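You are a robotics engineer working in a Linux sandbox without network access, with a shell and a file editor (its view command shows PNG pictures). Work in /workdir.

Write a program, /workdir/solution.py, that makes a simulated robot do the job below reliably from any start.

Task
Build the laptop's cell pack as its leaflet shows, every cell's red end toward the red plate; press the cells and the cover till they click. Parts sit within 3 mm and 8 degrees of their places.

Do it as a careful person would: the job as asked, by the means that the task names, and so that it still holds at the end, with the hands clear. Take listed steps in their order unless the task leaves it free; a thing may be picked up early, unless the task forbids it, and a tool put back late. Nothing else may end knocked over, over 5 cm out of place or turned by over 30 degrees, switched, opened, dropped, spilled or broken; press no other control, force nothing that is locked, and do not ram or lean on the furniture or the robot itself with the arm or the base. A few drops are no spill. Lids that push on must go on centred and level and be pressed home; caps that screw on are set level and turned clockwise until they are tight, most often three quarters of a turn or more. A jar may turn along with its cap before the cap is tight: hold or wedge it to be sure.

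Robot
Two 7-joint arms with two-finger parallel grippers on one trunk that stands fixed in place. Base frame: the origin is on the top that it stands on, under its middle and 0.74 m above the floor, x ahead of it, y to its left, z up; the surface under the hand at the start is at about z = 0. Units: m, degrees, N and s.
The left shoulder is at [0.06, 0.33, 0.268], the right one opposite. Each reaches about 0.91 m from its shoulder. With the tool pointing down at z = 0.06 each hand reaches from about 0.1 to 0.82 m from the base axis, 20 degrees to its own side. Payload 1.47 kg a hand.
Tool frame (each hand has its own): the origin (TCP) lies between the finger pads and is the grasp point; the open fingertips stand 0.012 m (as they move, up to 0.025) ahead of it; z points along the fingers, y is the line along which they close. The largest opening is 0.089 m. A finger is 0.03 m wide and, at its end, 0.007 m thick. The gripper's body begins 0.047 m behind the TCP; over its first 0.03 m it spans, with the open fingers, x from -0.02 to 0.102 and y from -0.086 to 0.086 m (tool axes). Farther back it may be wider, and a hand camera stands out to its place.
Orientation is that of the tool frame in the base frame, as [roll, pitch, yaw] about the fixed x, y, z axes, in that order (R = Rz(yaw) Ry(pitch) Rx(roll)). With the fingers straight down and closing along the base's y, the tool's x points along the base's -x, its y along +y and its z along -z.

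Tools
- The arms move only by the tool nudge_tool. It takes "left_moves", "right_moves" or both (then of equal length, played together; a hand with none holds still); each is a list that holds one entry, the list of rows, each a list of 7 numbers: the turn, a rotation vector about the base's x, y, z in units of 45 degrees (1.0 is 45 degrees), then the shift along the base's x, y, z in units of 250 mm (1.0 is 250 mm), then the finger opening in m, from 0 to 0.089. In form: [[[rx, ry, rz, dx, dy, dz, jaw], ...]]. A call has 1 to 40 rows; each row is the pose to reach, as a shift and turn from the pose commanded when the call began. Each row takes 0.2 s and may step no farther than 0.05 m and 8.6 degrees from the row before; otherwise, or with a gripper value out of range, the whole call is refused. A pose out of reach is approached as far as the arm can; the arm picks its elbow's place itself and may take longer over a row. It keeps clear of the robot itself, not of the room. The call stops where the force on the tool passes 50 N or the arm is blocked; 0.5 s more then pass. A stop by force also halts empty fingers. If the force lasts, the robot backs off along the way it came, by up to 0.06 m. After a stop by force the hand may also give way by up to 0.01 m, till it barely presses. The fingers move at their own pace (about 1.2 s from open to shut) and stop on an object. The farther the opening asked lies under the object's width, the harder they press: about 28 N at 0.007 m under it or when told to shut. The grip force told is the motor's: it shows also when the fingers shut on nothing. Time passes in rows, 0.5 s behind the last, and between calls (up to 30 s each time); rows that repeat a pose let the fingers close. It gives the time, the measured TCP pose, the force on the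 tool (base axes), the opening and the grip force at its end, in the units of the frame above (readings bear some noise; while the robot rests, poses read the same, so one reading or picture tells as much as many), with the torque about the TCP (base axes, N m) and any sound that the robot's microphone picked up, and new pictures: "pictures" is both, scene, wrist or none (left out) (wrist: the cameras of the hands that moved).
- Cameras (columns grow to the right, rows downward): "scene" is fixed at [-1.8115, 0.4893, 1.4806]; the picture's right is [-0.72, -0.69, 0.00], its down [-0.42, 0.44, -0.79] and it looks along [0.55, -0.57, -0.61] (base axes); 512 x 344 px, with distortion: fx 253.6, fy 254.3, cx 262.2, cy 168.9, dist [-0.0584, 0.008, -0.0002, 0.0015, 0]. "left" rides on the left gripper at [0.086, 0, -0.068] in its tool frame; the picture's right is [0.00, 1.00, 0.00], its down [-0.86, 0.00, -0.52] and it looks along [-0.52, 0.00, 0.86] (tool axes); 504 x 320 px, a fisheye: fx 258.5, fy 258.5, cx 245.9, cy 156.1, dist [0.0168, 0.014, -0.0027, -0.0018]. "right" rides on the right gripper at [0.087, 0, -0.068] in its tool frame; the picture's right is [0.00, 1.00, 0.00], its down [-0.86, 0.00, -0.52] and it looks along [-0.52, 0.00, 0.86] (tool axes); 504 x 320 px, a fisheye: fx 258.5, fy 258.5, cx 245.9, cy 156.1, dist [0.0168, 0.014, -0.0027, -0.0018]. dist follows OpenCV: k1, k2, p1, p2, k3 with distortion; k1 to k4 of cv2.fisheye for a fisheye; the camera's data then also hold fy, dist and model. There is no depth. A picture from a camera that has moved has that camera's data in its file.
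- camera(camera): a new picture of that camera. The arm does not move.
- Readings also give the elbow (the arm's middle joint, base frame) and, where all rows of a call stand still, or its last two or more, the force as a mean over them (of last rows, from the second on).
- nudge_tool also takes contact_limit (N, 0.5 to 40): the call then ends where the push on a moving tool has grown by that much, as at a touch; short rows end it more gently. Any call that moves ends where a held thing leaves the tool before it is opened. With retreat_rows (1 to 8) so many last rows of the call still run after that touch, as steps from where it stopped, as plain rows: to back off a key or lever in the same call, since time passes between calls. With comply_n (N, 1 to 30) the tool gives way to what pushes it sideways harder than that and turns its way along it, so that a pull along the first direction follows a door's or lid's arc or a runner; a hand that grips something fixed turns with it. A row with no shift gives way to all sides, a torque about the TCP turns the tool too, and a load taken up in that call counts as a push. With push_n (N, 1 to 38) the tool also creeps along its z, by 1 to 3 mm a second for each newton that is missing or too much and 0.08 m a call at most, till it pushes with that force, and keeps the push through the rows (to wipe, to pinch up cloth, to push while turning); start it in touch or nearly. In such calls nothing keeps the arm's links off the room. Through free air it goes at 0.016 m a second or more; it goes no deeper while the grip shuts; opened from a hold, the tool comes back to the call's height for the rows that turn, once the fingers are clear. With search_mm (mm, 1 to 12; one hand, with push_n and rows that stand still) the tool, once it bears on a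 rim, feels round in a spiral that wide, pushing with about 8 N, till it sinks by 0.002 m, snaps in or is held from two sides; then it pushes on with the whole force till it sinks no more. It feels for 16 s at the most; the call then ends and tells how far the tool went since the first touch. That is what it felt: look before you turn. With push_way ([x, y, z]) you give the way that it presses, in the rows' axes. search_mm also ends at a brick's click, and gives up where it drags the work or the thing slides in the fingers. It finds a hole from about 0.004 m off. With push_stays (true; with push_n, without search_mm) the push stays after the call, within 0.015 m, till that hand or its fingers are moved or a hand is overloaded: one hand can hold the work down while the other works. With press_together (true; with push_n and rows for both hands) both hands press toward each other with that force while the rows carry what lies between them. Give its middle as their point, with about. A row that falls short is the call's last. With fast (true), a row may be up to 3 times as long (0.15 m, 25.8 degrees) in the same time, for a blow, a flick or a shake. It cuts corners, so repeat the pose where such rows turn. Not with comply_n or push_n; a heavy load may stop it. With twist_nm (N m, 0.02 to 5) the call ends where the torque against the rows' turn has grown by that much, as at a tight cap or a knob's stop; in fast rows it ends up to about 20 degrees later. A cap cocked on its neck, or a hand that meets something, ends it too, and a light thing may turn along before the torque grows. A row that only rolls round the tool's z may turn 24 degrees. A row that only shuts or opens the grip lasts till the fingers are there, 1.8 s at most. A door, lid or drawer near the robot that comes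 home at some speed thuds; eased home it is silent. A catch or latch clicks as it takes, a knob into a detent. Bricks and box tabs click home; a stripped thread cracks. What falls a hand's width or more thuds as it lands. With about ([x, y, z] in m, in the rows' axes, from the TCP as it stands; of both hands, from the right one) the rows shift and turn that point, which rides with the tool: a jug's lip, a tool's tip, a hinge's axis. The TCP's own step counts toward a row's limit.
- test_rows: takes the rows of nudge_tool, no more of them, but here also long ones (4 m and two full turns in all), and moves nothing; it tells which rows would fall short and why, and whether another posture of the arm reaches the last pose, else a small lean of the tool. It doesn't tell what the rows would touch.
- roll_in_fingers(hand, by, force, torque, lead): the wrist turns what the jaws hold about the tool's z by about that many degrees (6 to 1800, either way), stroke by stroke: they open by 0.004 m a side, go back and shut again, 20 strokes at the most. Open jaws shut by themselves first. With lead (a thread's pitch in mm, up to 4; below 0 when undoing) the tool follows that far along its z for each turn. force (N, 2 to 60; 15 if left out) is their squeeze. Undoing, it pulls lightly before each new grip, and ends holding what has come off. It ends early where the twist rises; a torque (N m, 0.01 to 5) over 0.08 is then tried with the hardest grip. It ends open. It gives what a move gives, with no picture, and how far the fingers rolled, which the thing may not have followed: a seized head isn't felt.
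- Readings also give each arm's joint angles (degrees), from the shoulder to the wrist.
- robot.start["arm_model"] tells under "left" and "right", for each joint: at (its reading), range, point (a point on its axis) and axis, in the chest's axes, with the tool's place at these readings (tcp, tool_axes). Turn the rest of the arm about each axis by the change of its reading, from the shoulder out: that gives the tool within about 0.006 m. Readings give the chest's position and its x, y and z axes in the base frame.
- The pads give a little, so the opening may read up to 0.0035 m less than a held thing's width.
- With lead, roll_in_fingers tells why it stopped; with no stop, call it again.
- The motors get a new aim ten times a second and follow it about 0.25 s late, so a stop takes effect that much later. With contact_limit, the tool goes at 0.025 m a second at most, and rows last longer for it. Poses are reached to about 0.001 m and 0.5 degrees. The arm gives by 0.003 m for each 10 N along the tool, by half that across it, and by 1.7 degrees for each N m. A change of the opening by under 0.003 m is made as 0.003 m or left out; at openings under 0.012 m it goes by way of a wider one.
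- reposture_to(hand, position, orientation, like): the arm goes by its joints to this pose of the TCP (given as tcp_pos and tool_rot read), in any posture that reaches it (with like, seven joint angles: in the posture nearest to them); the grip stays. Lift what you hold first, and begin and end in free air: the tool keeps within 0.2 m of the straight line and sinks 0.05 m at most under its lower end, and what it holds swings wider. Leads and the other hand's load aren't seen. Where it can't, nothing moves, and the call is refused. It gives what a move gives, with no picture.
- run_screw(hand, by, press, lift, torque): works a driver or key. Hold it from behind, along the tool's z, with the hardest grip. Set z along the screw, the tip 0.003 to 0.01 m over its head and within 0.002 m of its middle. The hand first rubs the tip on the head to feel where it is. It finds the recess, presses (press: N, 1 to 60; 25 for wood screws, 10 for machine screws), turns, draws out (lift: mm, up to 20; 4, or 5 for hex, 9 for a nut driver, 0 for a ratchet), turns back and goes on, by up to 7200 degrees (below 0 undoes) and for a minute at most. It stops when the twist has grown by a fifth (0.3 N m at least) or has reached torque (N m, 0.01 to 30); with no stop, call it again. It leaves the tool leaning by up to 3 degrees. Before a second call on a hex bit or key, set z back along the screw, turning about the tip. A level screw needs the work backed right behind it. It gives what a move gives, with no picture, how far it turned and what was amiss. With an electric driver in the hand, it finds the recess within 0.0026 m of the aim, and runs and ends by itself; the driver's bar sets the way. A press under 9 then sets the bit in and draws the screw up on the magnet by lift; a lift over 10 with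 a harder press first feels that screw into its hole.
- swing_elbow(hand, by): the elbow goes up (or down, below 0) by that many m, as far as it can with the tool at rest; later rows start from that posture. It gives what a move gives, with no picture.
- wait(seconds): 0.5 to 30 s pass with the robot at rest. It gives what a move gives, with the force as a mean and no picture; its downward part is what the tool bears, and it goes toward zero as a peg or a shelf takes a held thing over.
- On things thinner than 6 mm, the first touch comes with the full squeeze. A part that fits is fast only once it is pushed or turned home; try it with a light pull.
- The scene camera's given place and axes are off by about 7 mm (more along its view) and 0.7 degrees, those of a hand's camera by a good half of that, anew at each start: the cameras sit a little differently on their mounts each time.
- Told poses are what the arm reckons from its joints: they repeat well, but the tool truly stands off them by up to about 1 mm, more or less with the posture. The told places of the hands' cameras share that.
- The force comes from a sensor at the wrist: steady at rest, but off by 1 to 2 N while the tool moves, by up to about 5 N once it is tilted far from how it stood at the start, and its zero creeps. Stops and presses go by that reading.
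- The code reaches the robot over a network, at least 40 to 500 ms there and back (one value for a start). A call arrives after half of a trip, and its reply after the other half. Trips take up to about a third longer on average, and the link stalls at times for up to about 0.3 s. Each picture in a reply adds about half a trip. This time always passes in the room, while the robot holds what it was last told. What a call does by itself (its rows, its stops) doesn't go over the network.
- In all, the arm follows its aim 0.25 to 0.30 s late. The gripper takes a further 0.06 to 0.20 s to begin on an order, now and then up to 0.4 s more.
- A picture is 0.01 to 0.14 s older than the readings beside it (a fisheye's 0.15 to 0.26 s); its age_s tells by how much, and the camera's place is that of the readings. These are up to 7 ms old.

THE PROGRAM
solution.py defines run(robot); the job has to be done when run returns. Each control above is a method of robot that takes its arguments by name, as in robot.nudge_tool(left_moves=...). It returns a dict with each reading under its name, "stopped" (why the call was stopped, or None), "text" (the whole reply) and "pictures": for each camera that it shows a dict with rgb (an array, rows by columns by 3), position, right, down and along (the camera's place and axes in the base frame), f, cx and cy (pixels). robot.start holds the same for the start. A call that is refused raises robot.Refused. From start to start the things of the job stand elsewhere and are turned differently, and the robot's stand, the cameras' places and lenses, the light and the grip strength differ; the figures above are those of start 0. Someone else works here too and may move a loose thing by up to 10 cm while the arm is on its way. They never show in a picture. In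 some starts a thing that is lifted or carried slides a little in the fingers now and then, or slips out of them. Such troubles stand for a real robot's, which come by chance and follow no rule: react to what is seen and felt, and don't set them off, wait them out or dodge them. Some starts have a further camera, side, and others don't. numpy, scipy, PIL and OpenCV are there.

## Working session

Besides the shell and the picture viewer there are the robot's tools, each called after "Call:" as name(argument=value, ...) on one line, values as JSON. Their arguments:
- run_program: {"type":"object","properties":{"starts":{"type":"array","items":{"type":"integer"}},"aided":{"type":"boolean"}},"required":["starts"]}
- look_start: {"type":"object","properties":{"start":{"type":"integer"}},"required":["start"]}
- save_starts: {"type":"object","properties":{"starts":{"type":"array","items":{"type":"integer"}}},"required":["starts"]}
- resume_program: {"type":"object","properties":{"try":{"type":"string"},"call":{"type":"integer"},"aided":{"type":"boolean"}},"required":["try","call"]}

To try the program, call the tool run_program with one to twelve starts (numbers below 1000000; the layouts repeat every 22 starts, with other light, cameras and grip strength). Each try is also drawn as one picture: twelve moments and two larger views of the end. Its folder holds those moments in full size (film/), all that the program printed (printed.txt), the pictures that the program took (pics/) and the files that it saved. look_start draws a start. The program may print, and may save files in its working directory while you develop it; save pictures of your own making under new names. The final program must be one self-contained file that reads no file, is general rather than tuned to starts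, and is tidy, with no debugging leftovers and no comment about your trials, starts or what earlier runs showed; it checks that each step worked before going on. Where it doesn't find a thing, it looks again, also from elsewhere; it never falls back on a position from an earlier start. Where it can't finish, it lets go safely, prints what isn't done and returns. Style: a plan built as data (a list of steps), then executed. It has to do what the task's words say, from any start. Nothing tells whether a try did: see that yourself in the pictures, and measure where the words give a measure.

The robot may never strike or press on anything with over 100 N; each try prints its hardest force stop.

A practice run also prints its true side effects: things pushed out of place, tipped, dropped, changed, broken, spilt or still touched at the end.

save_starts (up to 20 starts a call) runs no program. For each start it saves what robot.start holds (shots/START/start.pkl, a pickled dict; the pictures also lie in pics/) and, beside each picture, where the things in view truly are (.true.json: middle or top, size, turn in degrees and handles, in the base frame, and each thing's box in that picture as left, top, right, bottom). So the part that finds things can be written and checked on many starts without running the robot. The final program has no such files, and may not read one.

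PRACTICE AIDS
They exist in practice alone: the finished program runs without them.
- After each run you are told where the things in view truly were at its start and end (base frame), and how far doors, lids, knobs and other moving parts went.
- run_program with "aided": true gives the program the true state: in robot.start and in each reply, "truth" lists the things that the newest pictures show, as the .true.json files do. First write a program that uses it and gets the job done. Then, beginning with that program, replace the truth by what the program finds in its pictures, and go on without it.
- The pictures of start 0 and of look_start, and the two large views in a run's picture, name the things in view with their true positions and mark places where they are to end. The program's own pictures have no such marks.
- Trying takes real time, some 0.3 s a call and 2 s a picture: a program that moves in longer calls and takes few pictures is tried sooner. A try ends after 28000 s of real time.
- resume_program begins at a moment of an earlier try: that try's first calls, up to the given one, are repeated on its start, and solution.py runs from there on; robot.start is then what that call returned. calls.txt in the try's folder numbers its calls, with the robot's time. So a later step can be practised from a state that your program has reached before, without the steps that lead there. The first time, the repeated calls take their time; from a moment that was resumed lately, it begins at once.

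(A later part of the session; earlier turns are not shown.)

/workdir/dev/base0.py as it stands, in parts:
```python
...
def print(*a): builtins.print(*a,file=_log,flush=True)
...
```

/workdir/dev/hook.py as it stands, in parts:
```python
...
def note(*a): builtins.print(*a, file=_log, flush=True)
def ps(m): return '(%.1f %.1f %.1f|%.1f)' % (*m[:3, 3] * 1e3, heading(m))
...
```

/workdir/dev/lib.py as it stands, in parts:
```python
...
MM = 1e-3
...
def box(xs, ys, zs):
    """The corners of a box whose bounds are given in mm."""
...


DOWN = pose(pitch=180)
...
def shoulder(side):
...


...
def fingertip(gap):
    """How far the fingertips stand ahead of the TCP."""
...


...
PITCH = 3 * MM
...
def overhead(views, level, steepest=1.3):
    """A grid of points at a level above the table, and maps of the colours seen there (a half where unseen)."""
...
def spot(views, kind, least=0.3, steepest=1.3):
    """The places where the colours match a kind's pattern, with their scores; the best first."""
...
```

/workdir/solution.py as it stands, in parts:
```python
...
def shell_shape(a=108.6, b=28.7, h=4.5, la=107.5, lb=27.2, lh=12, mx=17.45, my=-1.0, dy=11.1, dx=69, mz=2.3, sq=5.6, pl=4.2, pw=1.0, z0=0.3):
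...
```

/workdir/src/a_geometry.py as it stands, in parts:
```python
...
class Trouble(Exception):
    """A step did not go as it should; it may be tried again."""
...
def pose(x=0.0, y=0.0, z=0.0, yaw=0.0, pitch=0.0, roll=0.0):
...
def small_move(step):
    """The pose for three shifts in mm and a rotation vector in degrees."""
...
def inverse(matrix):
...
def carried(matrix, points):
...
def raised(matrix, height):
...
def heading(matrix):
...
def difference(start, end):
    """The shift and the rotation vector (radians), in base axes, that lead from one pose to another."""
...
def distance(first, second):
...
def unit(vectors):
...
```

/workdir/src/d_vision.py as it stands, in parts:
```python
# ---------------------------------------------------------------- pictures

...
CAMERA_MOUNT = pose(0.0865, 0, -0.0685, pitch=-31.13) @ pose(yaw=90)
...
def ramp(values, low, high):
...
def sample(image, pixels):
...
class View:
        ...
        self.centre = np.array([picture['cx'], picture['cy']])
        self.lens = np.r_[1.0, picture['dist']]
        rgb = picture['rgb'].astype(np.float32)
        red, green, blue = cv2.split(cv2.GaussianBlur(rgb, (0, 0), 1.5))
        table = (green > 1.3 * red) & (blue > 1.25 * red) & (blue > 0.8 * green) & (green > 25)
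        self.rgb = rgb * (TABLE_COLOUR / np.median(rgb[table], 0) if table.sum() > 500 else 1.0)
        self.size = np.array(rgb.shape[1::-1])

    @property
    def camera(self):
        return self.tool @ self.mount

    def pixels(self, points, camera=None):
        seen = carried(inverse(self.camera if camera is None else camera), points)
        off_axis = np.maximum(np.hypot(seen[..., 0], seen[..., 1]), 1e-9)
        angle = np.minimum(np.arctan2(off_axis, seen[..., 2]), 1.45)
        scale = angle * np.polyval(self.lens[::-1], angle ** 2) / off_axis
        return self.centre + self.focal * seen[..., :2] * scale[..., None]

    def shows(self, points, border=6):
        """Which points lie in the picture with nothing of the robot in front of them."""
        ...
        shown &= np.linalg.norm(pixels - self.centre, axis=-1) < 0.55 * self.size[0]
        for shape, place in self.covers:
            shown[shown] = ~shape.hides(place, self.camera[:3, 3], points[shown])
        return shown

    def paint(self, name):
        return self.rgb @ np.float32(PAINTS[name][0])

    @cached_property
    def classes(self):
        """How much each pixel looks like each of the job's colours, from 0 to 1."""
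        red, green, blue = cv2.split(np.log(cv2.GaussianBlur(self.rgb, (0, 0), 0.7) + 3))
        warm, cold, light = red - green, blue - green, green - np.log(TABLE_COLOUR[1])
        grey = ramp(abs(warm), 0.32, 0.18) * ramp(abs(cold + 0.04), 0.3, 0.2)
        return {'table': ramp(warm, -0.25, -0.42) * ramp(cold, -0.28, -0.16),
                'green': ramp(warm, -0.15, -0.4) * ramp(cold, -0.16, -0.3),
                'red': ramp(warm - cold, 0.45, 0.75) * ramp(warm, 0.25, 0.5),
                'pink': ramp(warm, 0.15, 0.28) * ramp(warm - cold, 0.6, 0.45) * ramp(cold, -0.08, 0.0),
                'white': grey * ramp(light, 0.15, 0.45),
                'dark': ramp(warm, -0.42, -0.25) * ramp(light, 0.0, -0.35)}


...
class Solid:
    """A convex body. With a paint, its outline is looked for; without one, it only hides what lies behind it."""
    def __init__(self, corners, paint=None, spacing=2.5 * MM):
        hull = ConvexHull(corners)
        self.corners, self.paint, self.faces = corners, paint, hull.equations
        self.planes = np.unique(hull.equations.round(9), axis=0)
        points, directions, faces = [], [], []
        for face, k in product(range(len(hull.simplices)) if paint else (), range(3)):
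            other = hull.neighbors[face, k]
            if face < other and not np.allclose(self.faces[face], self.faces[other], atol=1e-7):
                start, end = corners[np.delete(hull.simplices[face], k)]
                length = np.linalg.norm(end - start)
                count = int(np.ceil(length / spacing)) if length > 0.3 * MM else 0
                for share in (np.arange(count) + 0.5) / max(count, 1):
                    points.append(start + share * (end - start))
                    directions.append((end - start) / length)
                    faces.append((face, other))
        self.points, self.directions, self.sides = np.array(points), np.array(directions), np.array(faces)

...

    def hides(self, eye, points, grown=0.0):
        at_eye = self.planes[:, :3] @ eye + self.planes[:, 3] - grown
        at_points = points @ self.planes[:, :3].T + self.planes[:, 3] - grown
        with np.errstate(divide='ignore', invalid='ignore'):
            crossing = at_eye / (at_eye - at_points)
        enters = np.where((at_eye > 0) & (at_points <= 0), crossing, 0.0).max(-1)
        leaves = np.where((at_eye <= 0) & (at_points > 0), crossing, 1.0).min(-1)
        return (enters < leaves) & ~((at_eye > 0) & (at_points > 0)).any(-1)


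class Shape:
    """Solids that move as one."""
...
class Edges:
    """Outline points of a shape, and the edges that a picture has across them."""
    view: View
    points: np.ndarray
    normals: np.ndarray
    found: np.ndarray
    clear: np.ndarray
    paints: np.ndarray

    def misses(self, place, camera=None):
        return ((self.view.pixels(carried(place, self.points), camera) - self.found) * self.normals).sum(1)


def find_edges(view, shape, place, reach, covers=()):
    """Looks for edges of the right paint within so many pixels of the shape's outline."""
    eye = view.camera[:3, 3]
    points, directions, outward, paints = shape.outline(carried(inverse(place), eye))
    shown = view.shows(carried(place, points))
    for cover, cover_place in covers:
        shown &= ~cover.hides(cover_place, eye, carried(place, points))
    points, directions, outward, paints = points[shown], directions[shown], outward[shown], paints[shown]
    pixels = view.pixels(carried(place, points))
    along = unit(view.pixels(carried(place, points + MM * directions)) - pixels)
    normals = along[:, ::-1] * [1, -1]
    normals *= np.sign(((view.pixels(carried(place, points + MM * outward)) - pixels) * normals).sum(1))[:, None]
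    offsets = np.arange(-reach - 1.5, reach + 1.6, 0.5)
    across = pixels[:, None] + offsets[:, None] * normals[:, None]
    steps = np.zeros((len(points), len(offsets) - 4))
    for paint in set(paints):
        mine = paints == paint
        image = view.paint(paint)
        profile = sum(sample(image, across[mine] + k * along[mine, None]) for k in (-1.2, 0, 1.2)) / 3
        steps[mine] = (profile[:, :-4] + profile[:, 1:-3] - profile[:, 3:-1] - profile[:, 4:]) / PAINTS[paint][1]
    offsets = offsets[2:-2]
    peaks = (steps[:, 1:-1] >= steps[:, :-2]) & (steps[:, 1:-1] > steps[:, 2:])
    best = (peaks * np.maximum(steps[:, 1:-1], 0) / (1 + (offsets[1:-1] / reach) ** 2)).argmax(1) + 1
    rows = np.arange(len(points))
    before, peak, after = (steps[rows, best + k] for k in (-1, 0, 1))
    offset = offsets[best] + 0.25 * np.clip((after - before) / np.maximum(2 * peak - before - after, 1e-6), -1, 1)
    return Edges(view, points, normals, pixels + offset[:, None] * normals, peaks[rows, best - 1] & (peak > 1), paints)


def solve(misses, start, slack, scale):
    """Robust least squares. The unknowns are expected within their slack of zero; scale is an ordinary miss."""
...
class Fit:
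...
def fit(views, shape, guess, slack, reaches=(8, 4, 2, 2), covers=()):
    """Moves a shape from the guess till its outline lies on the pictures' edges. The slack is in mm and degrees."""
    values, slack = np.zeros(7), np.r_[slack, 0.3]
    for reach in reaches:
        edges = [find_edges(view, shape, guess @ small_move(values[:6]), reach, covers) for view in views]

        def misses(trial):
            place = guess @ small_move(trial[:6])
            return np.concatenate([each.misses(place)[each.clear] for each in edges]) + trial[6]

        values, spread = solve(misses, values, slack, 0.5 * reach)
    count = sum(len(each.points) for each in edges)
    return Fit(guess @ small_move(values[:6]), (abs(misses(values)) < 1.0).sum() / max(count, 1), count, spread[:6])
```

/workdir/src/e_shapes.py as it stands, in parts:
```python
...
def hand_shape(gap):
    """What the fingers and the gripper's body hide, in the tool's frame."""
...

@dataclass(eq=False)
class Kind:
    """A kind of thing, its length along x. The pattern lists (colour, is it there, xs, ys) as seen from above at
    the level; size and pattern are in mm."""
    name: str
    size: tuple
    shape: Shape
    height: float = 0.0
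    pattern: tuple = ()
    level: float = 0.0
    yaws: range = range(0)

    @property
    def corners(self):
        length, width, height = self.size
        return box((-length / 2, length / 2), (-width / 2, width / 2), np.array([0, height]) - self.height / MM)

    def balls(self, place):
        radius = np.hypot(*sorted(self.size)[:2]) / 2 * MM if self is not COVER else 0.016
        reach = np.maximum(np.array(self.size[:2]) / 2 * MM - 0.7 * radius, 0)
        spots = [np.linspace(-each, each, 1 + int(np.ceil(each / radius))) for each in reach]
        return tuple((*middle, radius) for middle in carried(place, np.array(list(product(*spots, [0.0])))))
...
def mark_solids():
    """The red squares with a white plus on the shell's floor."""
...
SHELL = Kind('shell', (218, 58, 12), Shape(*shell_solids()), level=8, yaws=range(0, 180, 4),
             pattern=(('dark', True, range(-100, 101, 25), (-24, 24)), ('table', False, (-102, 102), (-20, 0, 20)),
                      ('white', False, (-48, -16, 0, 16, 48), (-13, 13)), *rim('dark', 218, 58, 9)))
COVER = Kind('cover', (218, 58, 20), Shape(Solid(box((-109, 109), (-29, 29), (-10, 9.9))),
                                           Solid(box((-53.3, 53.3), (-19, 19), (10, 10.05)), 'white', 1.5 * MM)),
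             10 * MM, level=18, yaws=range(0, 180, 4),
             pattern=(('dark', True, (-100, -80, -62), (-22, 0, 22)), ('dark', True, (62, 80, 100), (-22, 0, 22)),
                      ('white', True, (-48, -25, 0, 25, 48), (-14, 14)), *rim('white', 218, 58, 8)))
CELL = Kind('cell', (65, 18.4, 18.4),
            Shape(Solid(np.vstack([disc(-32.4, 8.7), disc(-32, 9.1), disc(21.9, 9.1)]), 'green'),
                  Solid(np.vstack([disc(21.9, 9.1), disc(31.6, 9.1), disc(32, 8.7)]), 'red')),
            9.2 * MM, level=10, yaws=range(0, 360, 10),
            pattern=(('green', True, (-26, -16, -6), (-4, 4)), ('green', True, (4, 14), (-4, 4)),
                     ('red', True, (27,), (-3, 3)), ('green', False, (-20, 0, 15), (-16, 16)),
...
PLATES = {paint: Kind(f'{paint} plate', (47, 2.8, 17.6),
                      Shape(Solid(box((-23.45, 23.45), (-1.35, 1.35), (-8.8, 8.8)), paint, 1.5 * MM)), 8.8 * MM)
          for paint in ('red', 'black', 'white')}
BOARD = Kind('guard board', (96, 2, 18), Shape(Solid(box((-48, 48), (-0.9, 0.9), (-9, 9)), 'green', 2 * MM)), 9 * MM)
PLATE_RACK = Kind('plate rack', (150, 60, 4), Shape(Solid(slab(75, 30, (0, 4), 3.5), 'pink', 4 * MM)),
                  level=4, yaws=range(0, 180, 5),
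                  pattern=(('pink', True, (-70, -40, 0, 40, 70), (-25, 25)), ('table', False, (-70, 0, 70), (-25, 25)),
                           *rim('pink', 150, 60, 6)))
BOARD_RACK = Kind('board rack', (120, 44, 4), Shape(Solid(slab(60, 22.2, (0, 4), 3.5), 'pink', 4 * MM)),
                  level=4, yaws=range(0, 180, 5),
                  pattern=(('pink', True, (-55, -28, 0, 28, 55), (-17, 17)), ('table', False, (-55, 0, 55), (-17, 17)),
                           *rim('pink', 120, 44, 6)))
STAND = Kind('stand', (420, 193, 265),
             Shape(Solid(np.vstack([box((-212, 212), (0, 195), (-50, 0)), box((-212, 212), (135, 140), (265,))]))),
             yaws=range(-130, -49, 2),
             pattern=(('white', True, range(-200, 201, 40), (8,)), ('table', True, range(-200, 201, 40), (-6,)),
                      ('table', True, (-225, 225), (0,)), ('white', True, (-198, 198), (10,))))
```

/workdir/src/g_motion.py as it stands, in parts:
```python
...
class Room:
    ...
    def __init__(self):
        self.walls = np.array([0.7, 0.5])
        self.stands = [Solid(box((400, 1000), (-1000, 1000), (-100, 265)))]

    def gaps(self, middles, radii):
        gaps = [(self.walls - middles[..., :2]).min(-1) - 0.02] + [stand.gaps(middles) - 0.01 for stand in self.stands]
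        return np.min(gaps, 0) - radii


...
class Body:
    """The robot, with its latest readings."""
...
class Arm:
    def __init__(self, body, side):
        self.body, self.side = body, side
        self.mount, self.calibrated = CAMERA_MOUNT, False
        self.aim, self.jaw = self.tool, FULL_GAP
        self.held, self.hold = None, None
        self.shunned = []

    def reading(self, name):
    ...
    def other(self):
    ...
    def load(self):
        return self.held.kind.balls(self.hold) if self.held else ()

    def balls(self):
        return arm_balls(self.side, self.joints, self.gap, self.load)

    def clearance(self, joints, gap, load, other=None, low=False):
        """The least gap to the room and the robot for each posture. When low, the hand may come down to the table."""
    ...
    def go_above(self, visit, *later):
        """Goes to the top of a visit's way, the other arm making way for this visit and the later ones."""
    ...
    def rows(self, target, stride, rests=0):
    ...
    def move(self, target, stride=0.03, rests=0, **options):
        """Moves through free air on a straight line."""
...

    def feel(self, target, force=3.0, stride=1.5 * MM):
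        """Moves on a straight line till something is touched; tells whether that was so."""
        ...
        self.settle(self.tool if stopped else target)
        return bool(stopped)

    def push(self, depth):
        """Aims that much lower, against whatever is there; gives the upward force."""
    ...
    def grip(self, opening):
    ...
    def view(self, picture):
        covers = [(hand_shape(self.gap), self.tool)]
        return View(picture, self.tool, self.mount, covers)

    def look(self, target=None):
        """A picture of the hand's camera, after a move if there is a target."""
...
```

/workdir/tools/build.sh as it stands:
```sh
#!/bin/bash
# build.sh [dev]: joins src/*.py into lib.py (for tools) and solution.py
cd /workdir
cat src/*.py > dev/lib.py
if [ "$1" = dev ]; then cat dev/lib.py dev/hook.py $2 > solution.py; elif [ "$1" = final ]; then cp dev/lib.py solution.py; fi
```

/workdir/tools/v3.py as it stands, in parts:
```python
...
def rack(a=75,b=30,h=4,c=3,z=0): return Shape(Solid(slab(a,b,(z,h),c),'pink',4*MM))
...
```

```bash
cd /workdir && python3 - <<'E'
s=open('src/d_vision.py').read()
s=s.replace("'red': ramp(warm - cold, 0.45, 0.75) * ramp(warm, 0.25, 0.5),","'red': ramp(warm - cold, 0.35, 0.6) * ramp(warm, 0.15, 0.4),")
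s=s.replace('''    def paint(self, name):''','''    def share(self, colour, points):
        """How much of a colour the picture has at these points; not a number where too few are seen."""
        shown = self.shows(points)
        if shown.mean() < 0.4:
            return np.nan
        return sample(self.classes[colour], self.pixels(points[shown])[None]).mean()

    def paint(self, name):''')
s=s.replace('''    def hides(self, eye, points, grown=0.0):''','''    def moved(self, place):
        return Solid(carried(place, self.corners), self.paint, self.spacing)

    def hides(self, eye, points, grown=0.0):''')
s=s.replace("self.corners, self.paint, self.faces = corners, paint, hull.equations","self.corners, self.paint, self.spacing, self.faces = corners, paint, spacing, hull.equations")
s=s.replace('''    pixels = view.pixels(carried(place, points))
    along =''','''    pixels = view.pixels(carried(place, points))
    if not len(points):
        return Edges(view, points, pixels, pixels, shown[shown])
    along =''')
s=s.replace("peaks[rows, best - 1] & (peak > 1), paints)","peaks[rows, best - 1] & (peak > 1))").replace("    clear: np.ndarray\n    paints: np.ndarray\n","    clear: np.ndarray\n")
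s=s.replace('''    return Fit(guess @ small_move(values[:6]), (abs(misses(values)) < 1.0).sum() / max(count, 1), count, spread[:6])
''','''    return Fit(guess @ small_move(values[:6]), (abs(misses(values)) < 1.0).sum() / max(count, 25), count, spread[:6])


def adjust_mount(views, shape, places):
    """The camera's true mount, from pictures of one thing whose place in each is known roughly; and the worst match."""
    mount, anchor, values = views[0].mount, places[0], np.zeros(13)
    anchor = pose(*anchor[:2, 3], 0, heading(anchor))
    slack = [4, 4, 4, 0.8, 0.8, 0.8, 20, 20, 0, 0, 0, 10, 0.3]
    for scale in (8, 2, 1, 1, 1):
        edges = [find_edges(view, shape, place, 2) for view, place in zip(views, places)]

        def misses(trial):
            moved, place = mount @ small_move(trial[:6]), anchor @ small_move(trial[6:12])
            return [each.misses(place, each.view.tool @ moved)[each.clear] + trial[12] for each in edges]

        values, _ = solve(lambda trial: np.concatenate(misses(trial)), values, slack, scale)
        if scale == 1:
            to_seen = mount @ inverse(mount @ small_move(values[:6]))
            places = [view.tool @ to_seen @ inverse(view.tool) @ anchor @ small_move(values[6:12]) for view in views]
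    matches = [(abs(missed) < 1).sum() / max(len(each.points), 25) for missed, each in zip(misses(values), edges)]
    return mount @ small_move(values[:6]), anchor @ small_move(values[6:12]), min(matches)
''')
open('src/d_vision.py','w').write(s)

s=open('src/e_shapes.py').read()
a=s.index('@dataclass(eq=False)\nclass Part'); b=s.index('def rim')
s=s[:a]+'''@dataclass(eq=False)
class Part:
    """A thing on the table, or in a rack or the shell: its pose is then kept in that base's frame."""
    kind: Kind
    local: np.ndarray
    base: 'Part' = None
    failures: list = field(default_factory=list)

    @property
    def place(self):
        return self.base.place @ self.local if self.base else self.local

    @place.setter
    def place(self, place):
        self.local = inverse(self.base.place) @ place if self.base else place

    def gaps(self, points):
        return self.kind.hull.gaps(carried(inverse(self.place), points))


'''+s[b:]
s=s.replace('''    @property
    def corners(self):
        length, width, height = self.size
        return box((-length / 2, length / 2), (-width / 2, width / 2), np.array([0, height]) - self.height / MM)
''','''    @cached_property
    def hull(self):
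        return Solid(np.vstack([solid.corners for solid in self.shape.solids]))
''')
open('src/e_shapes.py','w').write(s)

s=open('src/g_motion.py').read()
s=s.replace('''        covers = [(hand_shape(self.gap), self.tool)]
''','''        covers = [(hand_shape(self.gap), self.tool)] + [(STAND.shape, place) for place in self.body.room.stands or ()]
''')
s=s.replace('''        self.stands = [Solid(box((400, 1000), (-1000, 1000), (-100, 265)))]

    def gaps(self, middles, radii):
        gaps = [(self.walls - middles[..., :2]).min(-1) - 0.02] + [stand.gaps(middles) - 0.01 for stand in self.stands]
        return np.min(gaps, 0) - radii
''','''        self.stands = None

    def gaps(self, middles, radii):
        gaps = [(self.walls - middles[..., :2]).min(-1) - 0.02]
        if self.stands is None:
            gaps.append(np.maximum(0.38 - middles[..., 0], middles[..., 2] - 0.275))
        gaps += [STAND.hull.gaps(carried(inverse(place), middles)) - 0.006 for place in self.stands or ()]
        return np.min(gaps, 0) - radii

    def find_walls(self, views):
        """The table stands in a corner: the walls are where it ends."""
        points, maps, _ = overhead(views, 0.0, 2.2)
        table = cv2.morphologyEx(np.uint8(maps['table'] > 0.7), cv2.MORPH_OPEN, np.ones((11, 11), np.uint8)) > 0
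        if table.any():
            self.walls = np.maximum(self.walls, np.quantile(points[table][:, :2], 0.998, axis=0) - 0.01)

    def find_stands(self, views):
        self.stands = []
        for _, place in spot(views, STAND, 0.25, 2.0):
            if all(distance(place, other) > 0.39 for other in self.stands) and place[0, 3] > 0.3:
                self.stands.append(place)
''')
s=s.replace('''        return self.held.kind.balls(self.hold) if self.held else ()
''','''        return self.held.kind.balls(self.hold) if self.held else ()

    @property
    def covers(self):
        return [(self.held.kind.shape, self.tool @ self.hold)] if self.held else []
''')
s=s.replace("self.mount, self.calibrated = CAMERA_MOUNT, False","self.mount = CAMERA_MOUNT")
s=s.replace('''    def feel(self''','''    def rehearse(self, target):
        """Makes sure that the arm can go straight to a pose."""
        self.body.robot.test_rows(**self.rows(target, 0.02))

    def feel(self''')
open('src/g_motion.py','w').write(s)
E
cat > src/h_bench.py <<'E'
# ---------------------------------------------------------------- keeping track of the things

# Where the hands look from: side, x, y and yaw. The later ones are for things that the first do not show.
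LOOKOUTS = [('left', 0.3, 0.3, 0), ('left', 0.3, 0.3, 180), ('left', 0.3, 0.55, 180), ('left', 0.3, 0.55, 0),
            ('right', 0.3, -0.25, 0), ('right', 0.3, -0.25, 180), ('right', 0.3, 0.02, 180), ('right', 0.3, 0.02, 0)]
FURTHER_LOOKOUTS = [('right', 0.48, 0.0, 180), ('right', 0.48, -0.3, 180), ('left', 0.48, 0.3, 180),
                    ('right', 0.25, -0.5, 180), ('right', 0.3, -0.5, 0), ('left', 0.3, 0.75, 180),
                    ('left', 0.3, 0.75, 0), ('left', 0.48, 0.55, 180), ('left', 0.2, 0.15, 120),
                    ('right', 0.2, -0.15, 240), ('left', 0.2, 0.52, 270), ('right', 0.2, -0.52, 90)]
LOOKOUT_HEIGHT = 0.34
COUNTS = {SHELL: 1, COVER: 1, PLATE_RACK: 1, BOARD_RACK: 1, CELL: 6}
SLOTS = [pose(x * MM, 0, 13.8 * MM, 90) for x in (-60, -20, 20, 60)]
HALF_TURN = pose(yaw=180)
FLAT, FREE = (10, 10, 0, 0, 0, 10), (10, 10, 5, 0, 10, 10)


def levelled(place, height):
    return pose(*place[:2, 3], height, heading(place))


def turned_like(place, other):
    """The place, or the same turned end for end if that is more like the other."""
    return place if place[:3, 0] @ other[:3, 0] >= 0 else place @ HALF_TURN


class Bench:
    """What lies where."""

    def __init__(self, body):
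        self.body, self.parts, self.overview = body, [], []
        self.shell_shape = Shape(*SHELL.shape.solids, *mark_solids())

    def every(self, kind):
        return [part for part in self.parts if part.kind is kind]

    def loose(self, kind):
        return [part for part in self.every(kind) if part.base is not self.shell]

    @property
    def shell(self):
        return next(iter(self.every(SHELL)), None)

    def seat(self, part, seat):
        part.base, part.local = self.shell, seat
        self.shell_shape = Shape(*self.shell_shape.solids, *(solid.moved(seat) for solid in part.kind.shape.solids))

    # -- reading pictures

    def measure(self, kind, views, guess, covers=(), reaches=(8, 4, 2, 2)):
        """Fits a thing that lies on the table. A cell may also lie higher, on something."""
        shape = self.shell_shape if kind is SHELL else kind.shape
        flat = fit(views, shape, levelled(guess, kind.height), FLAT, reaches, covers)
        if kind is not CELL:
            return flat
        free = fit(views, shape, (flat.place if flat.match > 0.6 else guess), FREE, reaches, covers)
        lies_flat = abs(free.place[2, 3] - kind.height) < 1.8 * MM and abs(free.place[2, 0]) < 0.05
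        return flat if lies_flat or flat.match > free.match else free

    def sightings(self, kind, view, covers=()):
        """Fits of all things of a kind that a picture shows, with how sure each is."""
        found = []
        for score, guess in spot([view], kind, 0.25 if kind is CELL else 0.45):
            if kind is CELL and self.shell and self.shell.gaps(guess[:3, 3] * [1, 1, 0.5]) < 0:
                continue
            guesses = (guess, guess @ HALF_TURN) if kind in (SHELL, CELL) else (guess,)
            best = max((self.measure(kind, [view], each, covers) for each in guesses), key=lambda each: each.match)
            if best.match > 0.5:
                found.append((score * best.match, best))
        return found

    def register(self, kind, views):
        """Adds the things of a kind that are missing, as far as these pictures show them."""
        found = [(sure / (1 + distance(each.place, view.camera) ** 2 * 5), each.place)
                 for view in views for sure, each in self.sightings(kind, view)]
        for _, place in sorted(found, key=lambda each: -each[0]):
            taken = any(other.gaps(place[:3, 3]) < 5 * MM for other in self.every(kind))
            if not taken and len(self.every(kind)) < COUNTS[kind]:
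                self.parts.append(Part(kind, place))

    def track(self, part, views, covers=()):
        """Updates a thing's place from close pictures; tells whether they show it."""
        if part.base:
            return self.track(part.base, views, covers) and self.track_on_base(part, views, covers)
        found = self.measure(part.kind, views, part.place, covers)
        if found.match < 0.62:
            others = [other for other in self.every(part.kind) if other is not part]
            fits = [each for _, each in self.sightings(part.kind, views[-1], covers)
                    if distance(each.place, part.place) < 0.15
                    and all(other.gaps(each.place[:3, 3]) > 0 for other in others)]
            found = max([found] + fits, key=lambda each: each.match)
        if found.match < 0.5:
            return False
        part.place = found.place if part.kind in (SHELL, CELL) else turned_like(found.place, part.place)
        return True

    def track_on_base(self, part, views, covers):
        found = fit(views, part.kind.shape, part.place, (3, 2, 0.2, 0, 0, 3), (4, 2, 2), covers)
        if found.match < 0.45:
            return False
        part.place = found.place
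        return True

    # -- going to look

    def look_from(self, arm, tool):
        visit = arm.visit(tool, 0.0, arm.gap, arm.load)
        if visit:
            try:
                arm.go_above(visit)
                return arm.look()
            except Trouble:
                pass
        return None

    def look_out(self, side, x, y, yaw):
        arm = next(arm for arm in self.body.arms if arm.side == side)
        return self.look_from(arm, pose(x, y, LOOKOUT_HEIGHT, yaw) @ DOWN)

    def look_at(self, place, height, yaws, arms=None):
        """A picture from above a place, with the hand that gets there most easily."""
        tools = [pose(*place[:2, 3], height, heading(place) + yaw) @ pose(shift) @ DOWN
                 for yaw in yaws for shift in (0.0, -0.05)]
        visits = [arm.visit(tool, 0.0, arm.gap, arm.load) for arm in arms or self.body.arms for tool in tools]
        for visit in sorted(filter(None, visits), key=lambda visit: visit.cost)[:3]:
            view = self.look_from(visit.arm, visit.tool)
            if view:
                return view
        return None

    def search(self, kind, near=None):
        """Looks round for missing things of a kind, first where one was last."""
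        lookouts = LOOKOUTS + FURTHER_LOOKOUTS
        if near is not None:
            view = self.look_at(near, 0.24, (0, 90, 180, 270))
            self.register(kind, [view] if view else [])
            lookouts = sorted(lookouts, key=lambda lookout: np.hypot(*(near[:2, 3] - lookout[1:3])))
        for lookout in lookouts:
            if len(self.every(kind)) == COUNTS[kind]:
                return
            view = self.look_out(*lookout)
            self.register(kind, [view] if view else [])

    def recover(self, part):
        """Finds a thing again that is not where it was."""
        lost = part.base or part
        self.parts.remove(lost)
        known = list(self.parts)
        self.search(lost.kind, lost.place)
        found = [each for each in self.parts if each not in known]
        if found:
            lost.place = found[0].place if lost.kind in (SHELL, CELL) else turned_like(found[0].place, lost.place)
            self.parts.remove(found[0])
        if found or lost.kind is not CELL:
            self.parts.append(lost)

    def calibrate(self, arm):
        """Finds how the hand's camera sits on its mount, from pictures of the shell from all round."""
        views, places = [], []
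        for height, yaw in ((0.2, 90), (0.1, 90), (0.1, 180), (0.1, 270), (0.1, 0)):
            view = self.look_at(self.shell.place, height, (yaw, yaw + 35, yaw - 35)[:3 if views else 1], [arm])
            sightings = self.sightings(SHELL, view) if view and not views else []
            guess = max(sightings, key=lambda each: each[0])[1].place if sightings else self.shell.place
            found = view and fit([view], self.shell_shape, guess, (10, 10, 4, 1, 1, 5), (16, 8, 4, 2, 2))
            if found and found.match > 0.5:
                views.append(view)
                places.append(found.place)
                self.shell.place = levelled(found.place, 0.0)
        if len(views) < 3:
            return False
        mount, place, match = adjust_mount(views, self.shell_shape, places)
        if match < 0.5:
            return False
        for view in self.overview:
            view.mount = mount if view.mount is arm.mount else view.mount
        arm.mount, self.shell.place = mount, place
        return True

    def survey(self):
        room, start = self.body.room, self.body.reply['pictures']
        self.overview = [arm.view(start[arm.side]) for arm in self.body.arms if arm.side in start]
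        for lookout in LOOKOUTS:
            room.find_walls(self.overview)
            self.overview += filter(None, [self.look_out(*lookout)])
        room.find_stands(self.overview)
        for view in self.overview:
            view.covers += [(STAND.shape, place) for place in room.stands]
        self.register(SHELL, self.overview)
        self.search(SHELL)
        if not self.shell:
            raise Trouble('the shell was not found')
        for arm in self.body.arms:
            self.calibrate(arm) or self.calibrate(arm)
        for kind in COUNTS:
            if kind is not SHELL:
                self.register(kind, self.overview)

    def find(self, kind):
        """The loose things of a kind; if none is known, they are looked for."""
        if not self.loose(kind):
            if kind in COUNTS:
                self.search(kind)
            elif kind is BOARD:
                self.find_board(self.find(BOARD_RACK)[0])
            else:
                self.find_plates(self.find(PLATE_RACK)[0])
        if not self.loose(kind):
            raise Trouble(f'no {kind.name} was found')
        return self.loose(kind)

    def close_view(self, part, yaws, height=0.12):
        view = self.look_at(part.place, height, yaws)
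        if not view:
            raise Trouble(f'no hand can look at the {part.kind.name}')
        if not self.track(part, [view]):
            self.recover(part)
            raise Trouble(f'the {part.kind.name} is not where it was')
        return view

    def find_plates(self, rack):
        """Tells the plates in the rack by the colour of their upper edges."""
        view = self.close_view(rack, (90, 270))
        self.parts = [part for part in self.parts if part.base is not rack]
        edge, slots = box(range(-20, 21, 5), [0], (6.5, 8)), {}
        for slot in SLOTS:
            shares = {paint: np.nan_to_num(view.share(colour, carried(rack.place @ slot, edge)))
                      for paint, colour in (('red', 'red'), ('black', 'dark'), ('white', 'white'))}
            shares['black'] -= shares['red']
            paint = max(shares, key=shares.get)
            if shares[paint] > 0.35:
                slots[paint] = slot[0, 3]
                self.parts.append(Part(PLATES[paint], slot, rack))
        if slots.get('red', 0) > slots.get('black', 0):
            for part in (part for part in self.parts if part.base is rack):
                part.local = part.local @ HALF_TURN

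    def find_board(self, rack):
        """The board's white connector marks its leading end, on the face with the chips."""
        connector = box((33, 36, 39, 42), [-2.5], (0, 2, 4))
        for yaws in ((90, 270), (90,), (270,)):
            view = self.close_view(rack, yaws, 0.08)
            slot = pose(z=14 * MM)
            if carried(inverse(rack.place), view.camera[:3, 3])[1] > 0:
                slot = slot @ HALF_TURN
            board = Part(BOARD, slot, rack)
            if self.track_on_base(board, [view], ()) and view.share('white', carried(board.place, connector)) > 0.3:
                self.parts.append(board)
                return

    def free_places(self, kind):
        """Places on the bare table with room for a thing and the fingers."""
        points, maps, _ = overhead(self.overview, 0.0)
        bare = np.uint8(maps['table'] > 0.7)
        for part in self.parts:
            bare[part.gaps(points + [0, 0, part.place[2, 3] + MM]) < 0] = 0
        room = cv2.distanceTransform(bare, cv2.DIST_L2, 5) * PITCH
        return points[::7, ::7][room[::7, ::7] > kind.size[0] * MM / 2 + 0.015]


E
cat > src/i_job.py <<'E'
# ---------------------------------------------------------------- the job

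@dataclass
class Handling:
    """How a kind of part is held and put in; all in mm."""
    openings: tuple   # of the fingers as they come down
    squeeze: float    # the opening asked to hold it
    release: float    # the opening that lets it go
    bite: float       # how far the fingertips reach below its middle
    offsets: tuple    # where along its length it may be held
    drop: float       # how far above its seat it is let go


PLATE_HANDLING = Handling((18,), 0, 13, -2.7, (0,), 0)
HANDLING = {**{kind: PLATE_HANDLING for kind in PLATES.values()},
            BOARD: Handling((20,), 0, 13, -3.5, (0,), 0),
            CELL: Handling((36, 27), 8, 23, 4, (0, -10, 10, -20, 20), 14),
            COVER: Handling((76, 68), 45, 68, 2.8, (0, -15, 15), 0)}
RISE = 0.07
PRESS_LIMIT = 46.0
TRIES = 8


@dataclass
class Step:
    """A part, its seat in the shell's frame, and whether it is pressed till it clicks."""
    name: str
    kind: Kind
    seat: np.ndarray
    clicks: bool = False


def seat(x, y, z, yaw=0):
    return pose(x * MM, y * MM, z * MM, yaw)


# The shell's x runs toward the red plate, its y toward the guard board; a cell's x runs toward its red end.
PLAN = [Step('red plate', PLATES['red'], seat(103.5, -2, 11.3, 90)),
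        Step('black plate', PLATES['black'], seat(-103.5, -2, 11.3, 90)),
        Step('first white plate', PLATES['white'], seat(34.5, -2, 11.3, 90)),
        Step('second white plate', PLATES['white'], seat(-34.5, -2, 11.3, 90)),
        Step('guard board', BOARD, seat(0, 23.4, 11.5)),
        *(Step(f'cell {1 + k}', CELL, seat(x, y, 11.6), clicks=True)
          for k, (y, x) in enumerate(product((9.1, -13.1), (69, 0, -69)))),
        Step('cover', COVER, seat(0, 0, 15.5), clicks=True)]


@dataclass
class Grasp:
    """A way to take a part: the tool's pose in the part's frame, and the fingers' opening."""
    part: Part
    tool: np.ndarray
    opening: float
    cost: float

    def visit(self, arm):
        return arm.visit(self.part.place @ self.tool, RISE, self.opening)

    def visit_holding(self, arm, place, start=None):
        kind = self.part.kind
        return arm.visit(place @ self.tool, RISE, HANDLING[kind].release * MM, kind.balls(inverse(self.tool)), start)


class Job:
    def __init__(self, robot):
        self.body = Body(robot)
        self.bench = Bench(self.body)

    # -- choosing

    def grasps(self, part, leans=(0,)):
        handling = HANDLING[part.kind]
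        others = [other for other in self.bench.parts if other not in (part, part.base)
                  and other.kind not in (PLATE_RACK, BOARD_RACK) and distance(other.place, part.place) < 0.2]
        tip = fingertip(part.kind.size[1] * MM)
        for flip, offset, lean in product((0, 180), handling.offsets, leans):
            corner = handling.bite * np.cos(np.radians(lean)) + 15 * np.sin(np.radians(abs(lean)))
            tool = (pose(offset * MM, 0, max(corner - 6.5, 0) * MM, flip, lean)
                    @ pose(z=tip - handling.bite * MM) @ DOWN)
            costs = []
            for k, opening in enumerate(handling.openings):
                fingers = np.vstack([box(range(-15, 16, 5), way * (opening / 2 + np.array([0, thick / 2, thick])),
                                         [tip / MM - back]) for way in (1, -1) for thick, back in ((7, 0), (12, 14))])
                room = min((other.gaps(carried(part.place @ tool, fingers)).min() for other in others), default=1.0)
                costs.append(0.5 * k + 8 * ramp(room, 4 * MM, -4 * MM) ** 2)
            cost = min(costs) + abs(offset) / 12 + abs(lean) / 20 + sum(
                4 * np.allclose(tool, failed, atol=1e-3) + 1 for failed in part.failures)
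            yield Grasp(part, tool, handling.openings[np.argmin(costs)] * MM, cost)

    def seatings(self, step):
        """The poses in which a part fits its seat, with a cost for those that are the other way round."""
        return [(step.seat, 0)] + ([] if step.kind in (CELL, BOARD) else [(step.seat @ HALF_TURN, 8)])

    def direct_way(self, step, parts):
        """The best grasp with which one hand can both take a part and put it in: grasp, both visits and the seat."""
        best, least = None, np.inf
        for grasp in sorted((each for part in parts for each in self.grasps(part)), key=lambda each: each.cost):
            for arm, (seating, extra) in product(self.body.arms, self.seatings(step)):
                take = grasp.cost + extra < least - 0.5 and grasp.visit(arm)
                if take and grasp.cost + extra + take.cost < least:
                    place = raised(self.bench.shell.place @ seating, HANDLING[step.kind].drop * MM)
                    put = grasp.visit_holding(arm, place, take.way[-1])
                    if put and grasp.cost + extra + take.cost + put.cost < least:
                        best, least = (grasp, take, put, seating), grasp.cost + extra + take.cost + put.cost
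        return best

    def stopover(self, step, grasp, arm):
        """A visit that lays a held part on the bare table, from where a hand can take it to its seat."""
        kind, shell = grasp.part.kind, self.bench.shell.place
        points = self.bench.free_places(kind)
        handy = np.array([0.33, 0.5 * (shell[1, 3] + shoulder(arm.side)[1] / 3), 0])
        for point in points[np.argsort(np.linalg.norm(points - handy, axis=1))][:60:2]:
            for turn in (0, 180, 90, 270):
                place = pose(*point[:2], kind.height, heading(shell) + turn)
                put = grasp.visit_holding(arm, place)
                if put and put.cost < 4 and self.direct_way(step, [Part(kind, place)]):
                    return put
        raise Trouble(f'there is no place to put the {kind.name} down')

    # -- handling

    def take(self, grasp, visit, *later):
        arm, part, handling = visit.arm, grasp.part, HANDLING[grasp.part.kind]
        arm.go_above(visit, *later)
        arm.grip(grasp.opening)
        views = [arm.look()]
        for height in (0.032, 0.032, None):
            before = part.place
            if not self.bench.track(part, views[-2:]) and not self.bench.track(part, views[-1:]):
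                self.bench.recover(part)
                raise Trouble(f'the {part.kind.name} is not where it was')
            tool = part.place @ grasp.tool
            shift, turn = difference(visit.tool, tool)
            if np.linalg.norm(shift) > 0.012 or np.linalg.norm(turn) > 0.25:
                raise Trouble(f'the {part.kind.name} has moved')
            if height is None or len(views) > 1 and distance(before, part.place) < 2 * MM:
                break
            views.append(arm.look(raised(tool, height)))
        part.failures.append(grasp.tool)
        arm.move(raised(tool, 0.02))
        if arm.feel(tool, 4.0, 3 * MM) and arm.tool[2, 3] - tool[2, 3] > 2.5 * MM:
            raise Trouble(f'the fingers met something beside the {part.kind.name}')
        arm.grip(handling.squeeze * MM)
        hold = inverse(arm.tool) @ part.place
        along = unit(hold[:3, 0] * [1, 0, 1])
        across = np.array([0, np.sign(hold[1, 1]), 0])
        arm.held, arm.hold = part, np.eye(4)
        arm.hold[:3] = np.column_stack([along, across, np.cross(along, across), hold[:3, 3] * [1, 0, 1]])
        self.check_grip(arm)
        arm.move(raised(arm.aim, 0.015), 5 * MM)
        arm.move(raised(tool, RISE))
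        self.check_grip(arm)
        part.failures.pop()

    def check_grip(self, arm):
        width = arm.held.kind.size[1] * MM
        if abs(arm.gap - width) > min(3 * MM, 0.6 * width):
            raise Trouble(f'the {arm.held.kind.name} is not between the fingers')

    def measure_hold(self, arm, view):
        """Sees how the part lies in the fingers."""
        kind, guess = arm.held.kind, arm.tool @ arm.hold
        found = fit([view], kind.shape, guess, (3, 1, 1, 0, 2, 1), (6, 3, 2, 2))
        return found

    def sight_shell(self, arm, views):
        shell = self.bench.shell
        if not self.bench.track(shell, views, arm.covers):
            self.bench.recover(shell)
            raise Trouble('the shell is not where it was')

    def insert(self, arm, step, seating, visit):
        """Carries the held part to its seat and lets it go there."""
        kind, handling, shell = step.kind, HANDLING[step.kind], self.bench.shell
        if kind is COVER:
            aside = [raised(visit.hover, 0.01) @ pose(y=way * 0.11) for way in (1, -1)]
            for view in (self.bench.look_from(arm, tool) for tool in aside):
                if view:
                    self.sight_shell(arm, [view])
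        arm.go_above(visit)
        for _ in range(3):
            view = arm.look() if distance(arm.tool, visit.hover) < 2 * MM else arm.look(raised(tool, 0.035))
            self.check_grip(arm)
            self.measure_hold(arm, view)
            before = shell.place
            if kind is not COVER:
                self.sight_shell(arm, [view])
            tool = raised(shell.place @ seating, handling.drop * MM) @ inverse(arm.hold)
            if distance(tool, visit.tool) > 0.015:
                raise Trouble('the shell has moved')
            if arm.tool[2, 3] < tool[2, 3] + 0.04 and distance(before, shell.place) < 2 * MM:
                break
            arm.move(raised(tool, 0.035))
        clear = (22.5 + (kind.size[2] / 2)) * MM - (tool @ arm.hold)[2, 3]
        for x, y in ((0, 0), (1, 0), (-1, 0), (0, 1), (0, -1), (2, 0), (-2, 0)):
            target = tool @ pose(x * MM, y * MM)
            arm.move(raised(target, clear), 0.015, 1)
            arm.feel(raised(target, 0.0 if handling.drop else -2 * MM))
            self.check_grip(arm)
            if arm.tool[2, 3] - target[2, 3] < 2 * MM:
                break
            arm.move(raised(arm.aim, clear + target[2, 3] - arm.tool[2, 3]))
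        else:
            raise Trouble(f'the {kind.name} does not go in')
        self.let_go(arm)

    def let_go(self, arm):
        part = arm.held
        part.base = None
        part.place, arm.held = arm.tool @ arm.hold, None
        arm.grip(HANDLING[part.kind].release * MM)

    def lay_down(self, arm, visit):
        arm.go_above(visit)
        arm.move(raised(visit.tool, 0.025))
        arm.feel(raised(visit.tool, -2 * MM), stride=3 * MM)
        self.let_go(arm)
        arm.move(visit.hover)

    def check_seated(self, arm, part, seating):
        view = arm.look(raised(arm.aim, 0.035))
        shell = self.bench.shell
        if part.kind is COVER:
            found = fit([view], COVER.shape, shell.place @ seating, (5, 5, 2, 0, 2, 3))
        else:
            self.bench.track(shell, [view], [(part.kind.shape, shell.place @ seating)])
            found = fit([view], part.kind.shape, shell.place @ seating, (2, 2, 2, 0, 5, 3), (4, 2, 2),
                        [(SHELL.shape, shell.place)])
        return found

    def press(self, arm, top):
        """Presses straight down on the point below the hand, harder and harder, till it clicks."""
        clicks = self.body.clicks
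        arm.grip(0.0)
        tool = raised(arm.aim, top + fingertip(0.0) - arm.aim[2, 3])
        arm.move(raised(tool, 6 * MM), rests=2)
        idle = arm.reading('force')[2]
        if not arm.feel(raised(tool, -4 * MM)):
            raise Trouble('there is nothing to press')
        for _ in range(16):
            if self.body.clicks > clicks or arm.push(1.2 * MM) - idle > PRESS_LIMIT:
                break
        arm.move(raised(tool, 0.01), 5 * MM)
        arm.move(raised(tool, 0.06))
        if self.body.clicks == clicks:
            raise Trouble('there was no click')

    def do(self, step):
        parts = self.bench.find(step.kind)
        way = self.direct_way(step, parts)
        if not way:
            grasps = sorted((each for part in parts for each in self.grasps(part, (0, -20, 20, -40, 40))), key=lambda each: each.cost)
            takes = [(grasp, grasp.visit(arm)) for grasp in grasps for arm in self.body.arms]
            takes = [each for each in takes if each[1]]
            if not takes or step.kind not in (CELL, COVER):
                raise Trouble(f'no hand reaches the {step.kind.name}')
            grasp, take = min(takes, key=lambda each: each[0].cost + each[1].cost)
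            put = self.stopover(step, grasp, take.arm)
            self.take(grasp, take, put)
            self.lay_down(take.arm, put)
            return self.do(step)
        grasp, take, put, seating = way
        arm = take.arm
        self.take(grasp, take, put)
        self.insert(arm, step, seating, put)
        self.check_seated(arm, grasp.part, seating)
        self.bench.seat(grasp.part, seating)
        if step.clicks:
            self.press(arm, seating[2, 3] + step.kind.size[2] * MM / 2)
        else:
            arm.move(raised(arm.aim, 0.035))

    def back_off(self):
        for arm in self.body.arms:
            if arm.tool[2, 3] < 0.09:
                arm.move(raised(arm.aim, 0.1 - arm.tool[2, 3]))


def run(robot):
    job = Job(robot)
    job.bench.survey()
    for step in PLAN:
        for _ in range(3):
            try:
                job.do(step)
                break
            except Trouble as trouble:
                print(f'{step.name}: {trouble}')
                if any(arm.held for arm in job.body.arms):
                    return
                job.back_off()
        else:
            return
E
cat >> dev/hook.py <<'E'
NAMES = {'shell': 'shell', 'cover': 'cover', 'cell': 'lithium', 'plate rack': 'plate rack', 'board rack': 'board rack', 'guard board': 'guard', 'red plate': 'red con', 'black plate': 'black con', 'white plate': 'white con'}
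def versus(kind, place, view):
    ts = [t for t in getattr(view, 'truth', []) if NAMES.get(kind.name, '?') in t['name'] and 'centre' in t]
    if not ts: return ''
    t = min(ts, key=lambda t: np.linalg.norm(place[:3, 3] - t['centre']))
    d = place[:3, :3].T @ (place[:3, 3] - t['centre']) * 1e3
    a = (heading(place) - t['yaw'] - (90 if 'plate' in kind.name and 'rack' not in kind.name else 0) + 180) % 360 - 180
    return 'ERR[%.1f %.1f %.1f|%.1f] tilt%s' % (*d[:2], 0 if 'rack' in kind.name or kind is SHELL else d[2], a, t['tilt'])
def spy(cls, name, after=None, before=None):
    f = getattr(cls, name)
    def g(self, *a, **k):
        if before: before(self, *a, **k)
        try: r = f(self, *a, **k)
        except Trouble as e:
            if not hasattr(e, 'seen'): note('!! TROUBLE in', name, ':', e); e.seen = 1
            raise
        if after: after(r, self, *a, **k)
        return r
    setattr(cls, name, g)
LAST = []
_fit = fit
def fit(views, shape, guess, slack, reaches=(8, 4, 2, 2), covers=()):
    r = _fit(views, shape, guess, slack, reaches, covers); LAST.append(r); return r
def fits():
    s = ' '.join('%.2f/%d' % (r.match, r.count) for r in LAST[-6:]); LAST.clear(); return s
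def tag(t): TAG[0] = t
spy(Bench, 'track', lambda r, s, p, v, *a: note('   track', p.kind.name, r, ps(p.place), 'p%.1f' % -np.degrees(p.place[2, 0]), versus(p.kind, p.place, v[-1]), fits()))
spy(Bench, 'register', lambda r, s, k, v: note('   register', k.name, [ps(p.place) for p in s.every(k)], fits() and ''))
spy(Bench, 'calibrate', lambda r, s, a: note('   calibrated', a.side, r, (inverse(CAMERA_MOUNT) @ a.mount)[:3, 3] * 1e3, np.degrees(difference(CAMERA_MOUNT, a.mount)[1]), ps(s.shell.place), fits()), lambda s, a: tag('cal'))
spy(Room, 'find_stands', lambda r, s, v: note('   room', s.walls, [ps(p) for p in s.stands]))
spy(Job, 'do', None, lambda s, st: (note('== STEP', st.name, 'cpu %.0f' % (time.process_time() - T0)), tag(st.name)))
spy(Job, 'take', None, lambda s, g, v, *l: note(' take', g.part.kind.name, ps(g.part.place), v.arm.side, 'grasp', ps(g.tool), 'lean %.0f' % np.degrees(g.tool[2, 0]), 'open', g.opening, 'cost %.1f %.1f' % (g.cost, v.cost), ['%.1f' % x.cost for x in l]))
def rel(a, b): d = inverse(a) @ b; return '[%.1f %.1f %.1f|p%.1f y%.1f]' % (*d[:3, 3] * 1e3, -np.degrees(d[2, 0]), heading(d))
spy(Job, 'measure_hold', lambda r, s, a, v: note('   hold', rel(a.tool @ a.hold, r.place), fits(), 'spread', r.spread, 'book', versus(a.held.kind, a.tool @ a.hold, v)))
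spy(Job, 'check_seated', lambda r, s, a, p, seat: note('   seated', rel(s.bench.shell.place @ seat, r.place), fits(), versus(p.kind, s.bench.shell.place @ seat, type('V', (), dict(truth=SHOTS[-1]['truth'])))))
for n in ('insert', 'press', 'lay_down'): spy(Job, n, None, lambda s, *a, n=n: note(' ' + n))
for n in ('find_plates', 'find_board'): spy(Bench, n, lambda r, s, rack: note('   racked', [(p.kind.name, ps(p.local)) for p in s.parts if p.base is rack]))
for n in ('recover', 'search'): spy(Bench, n, None, lambda s, *a, n=n: note(' ' + n))
for n in ('travel', 'park', 'move'): spy(Arm, n)
E
echo 'run = guarded(run)' > dev/main.py
tools/build.sh dev dev/main.py && python3 -c "import solution" && rm -f log.txt
```

```text
(no output)
```

Call:
run_program(starts=[17], aided=true)

```text
start 17: the program ran to its end; ended at 309 s after 154 calls; force stops 0; side effects: pack guard is still touched; picture: runs/016_start17/film.png
truly, at the start (base frame, m): lower battery shell middle [0.269, -0.082, 0.006], turned -92.0 degrees; black contact plate middle [0.402, 0.12, 0.014], turned -94.0 degrees; white contact plate middle [0.408, 0.2, 0.014], turned -94.0 degrees; white contact plate middle [0.4, 0.08, 0.014], turned -94.0 degrees; red contact plate middle [0.405, 0.16, 0.014], turned -94.0 degrees; green guard board middle [0.351, -0.308, 0.014], turned -96.0 degrees; green lithium cell middle [0.225, 0.291, 0.009], turned 100.0 degrees; green lithium cell middle [0.281, 0.311, 0.009], turned 120.0 degrees; green lithium cell middle [0.154, 0.094, 0.013], turned 172.0 degrees; green lithium cell middle [0.442, -0.16, 0.009], turned 74.0 degrees; green lithium cell middle [0.162, -0.015, 0.009], turned 48.0 degrees; green lithium cell middle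 [0.506, -0.256, 0.009], turned 93.0 degrees; battery cover middle [0.363, -0.086, 0.01], turned -91.0 degrees; pink plate rack middle [0.404, 0.14, 0.006], turned -94.0 degrees; battery leaflet middle [0.632, 0.032, 0.133], turned -101.0 degrees; pink board rack middle [0.351, -0.308, 0.006], turned -96.0 degrees
truly, at the end (base frame, m): lower battery shell middle [0.27, -0.083, 0.006], turned -92.0 degrees; black contact plate middle [0.268, -0.187, 0.011], turned 88.0 degrees; white contact plate middle [0.271, -0.118, 0.011], turned 88.0 degrees; white contact plate middle [0.274, -0.049, 0.011], turned 88.0 degrees; red contact plate middle [0.276, 0.02, 0.011], turned 88.0 degrees; green guard board middle [0.246, -0.08, 0.031], turned 88.0 degrees; green lithium cell middle [0.225, 0.291, 0.009], turned 100.0 degrees; green lithium cell middle [0.281, 0.311, 0.009], turned 120.0 degrees; green lithium cell middle [0.154, 0.094, 0.013], turned 172.0 degrees; green lithium cell middle [0.442, -0.16, 0.009], turned 74.0 degrees; green lithium cell middle [0.162, -0.015, 0.009], turned 48.0 degrees; green lithium cell middle [0.506, -0.256, 0.009], turned 93.0 degrees; battery cover middle [0.363, -0.086, 0.01], turned -91.0 degrees; pink cell rest middle [0.258, -0.29, 0.004], turned -90.0 degrees; pink cell rest middle [0.209, 0.143, 0.004], turned -89.0 degrees; pink board rack middle [0.351, -0.308, 0.006], turned -96.0 degrees
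guard board: the guard board does not go in
```

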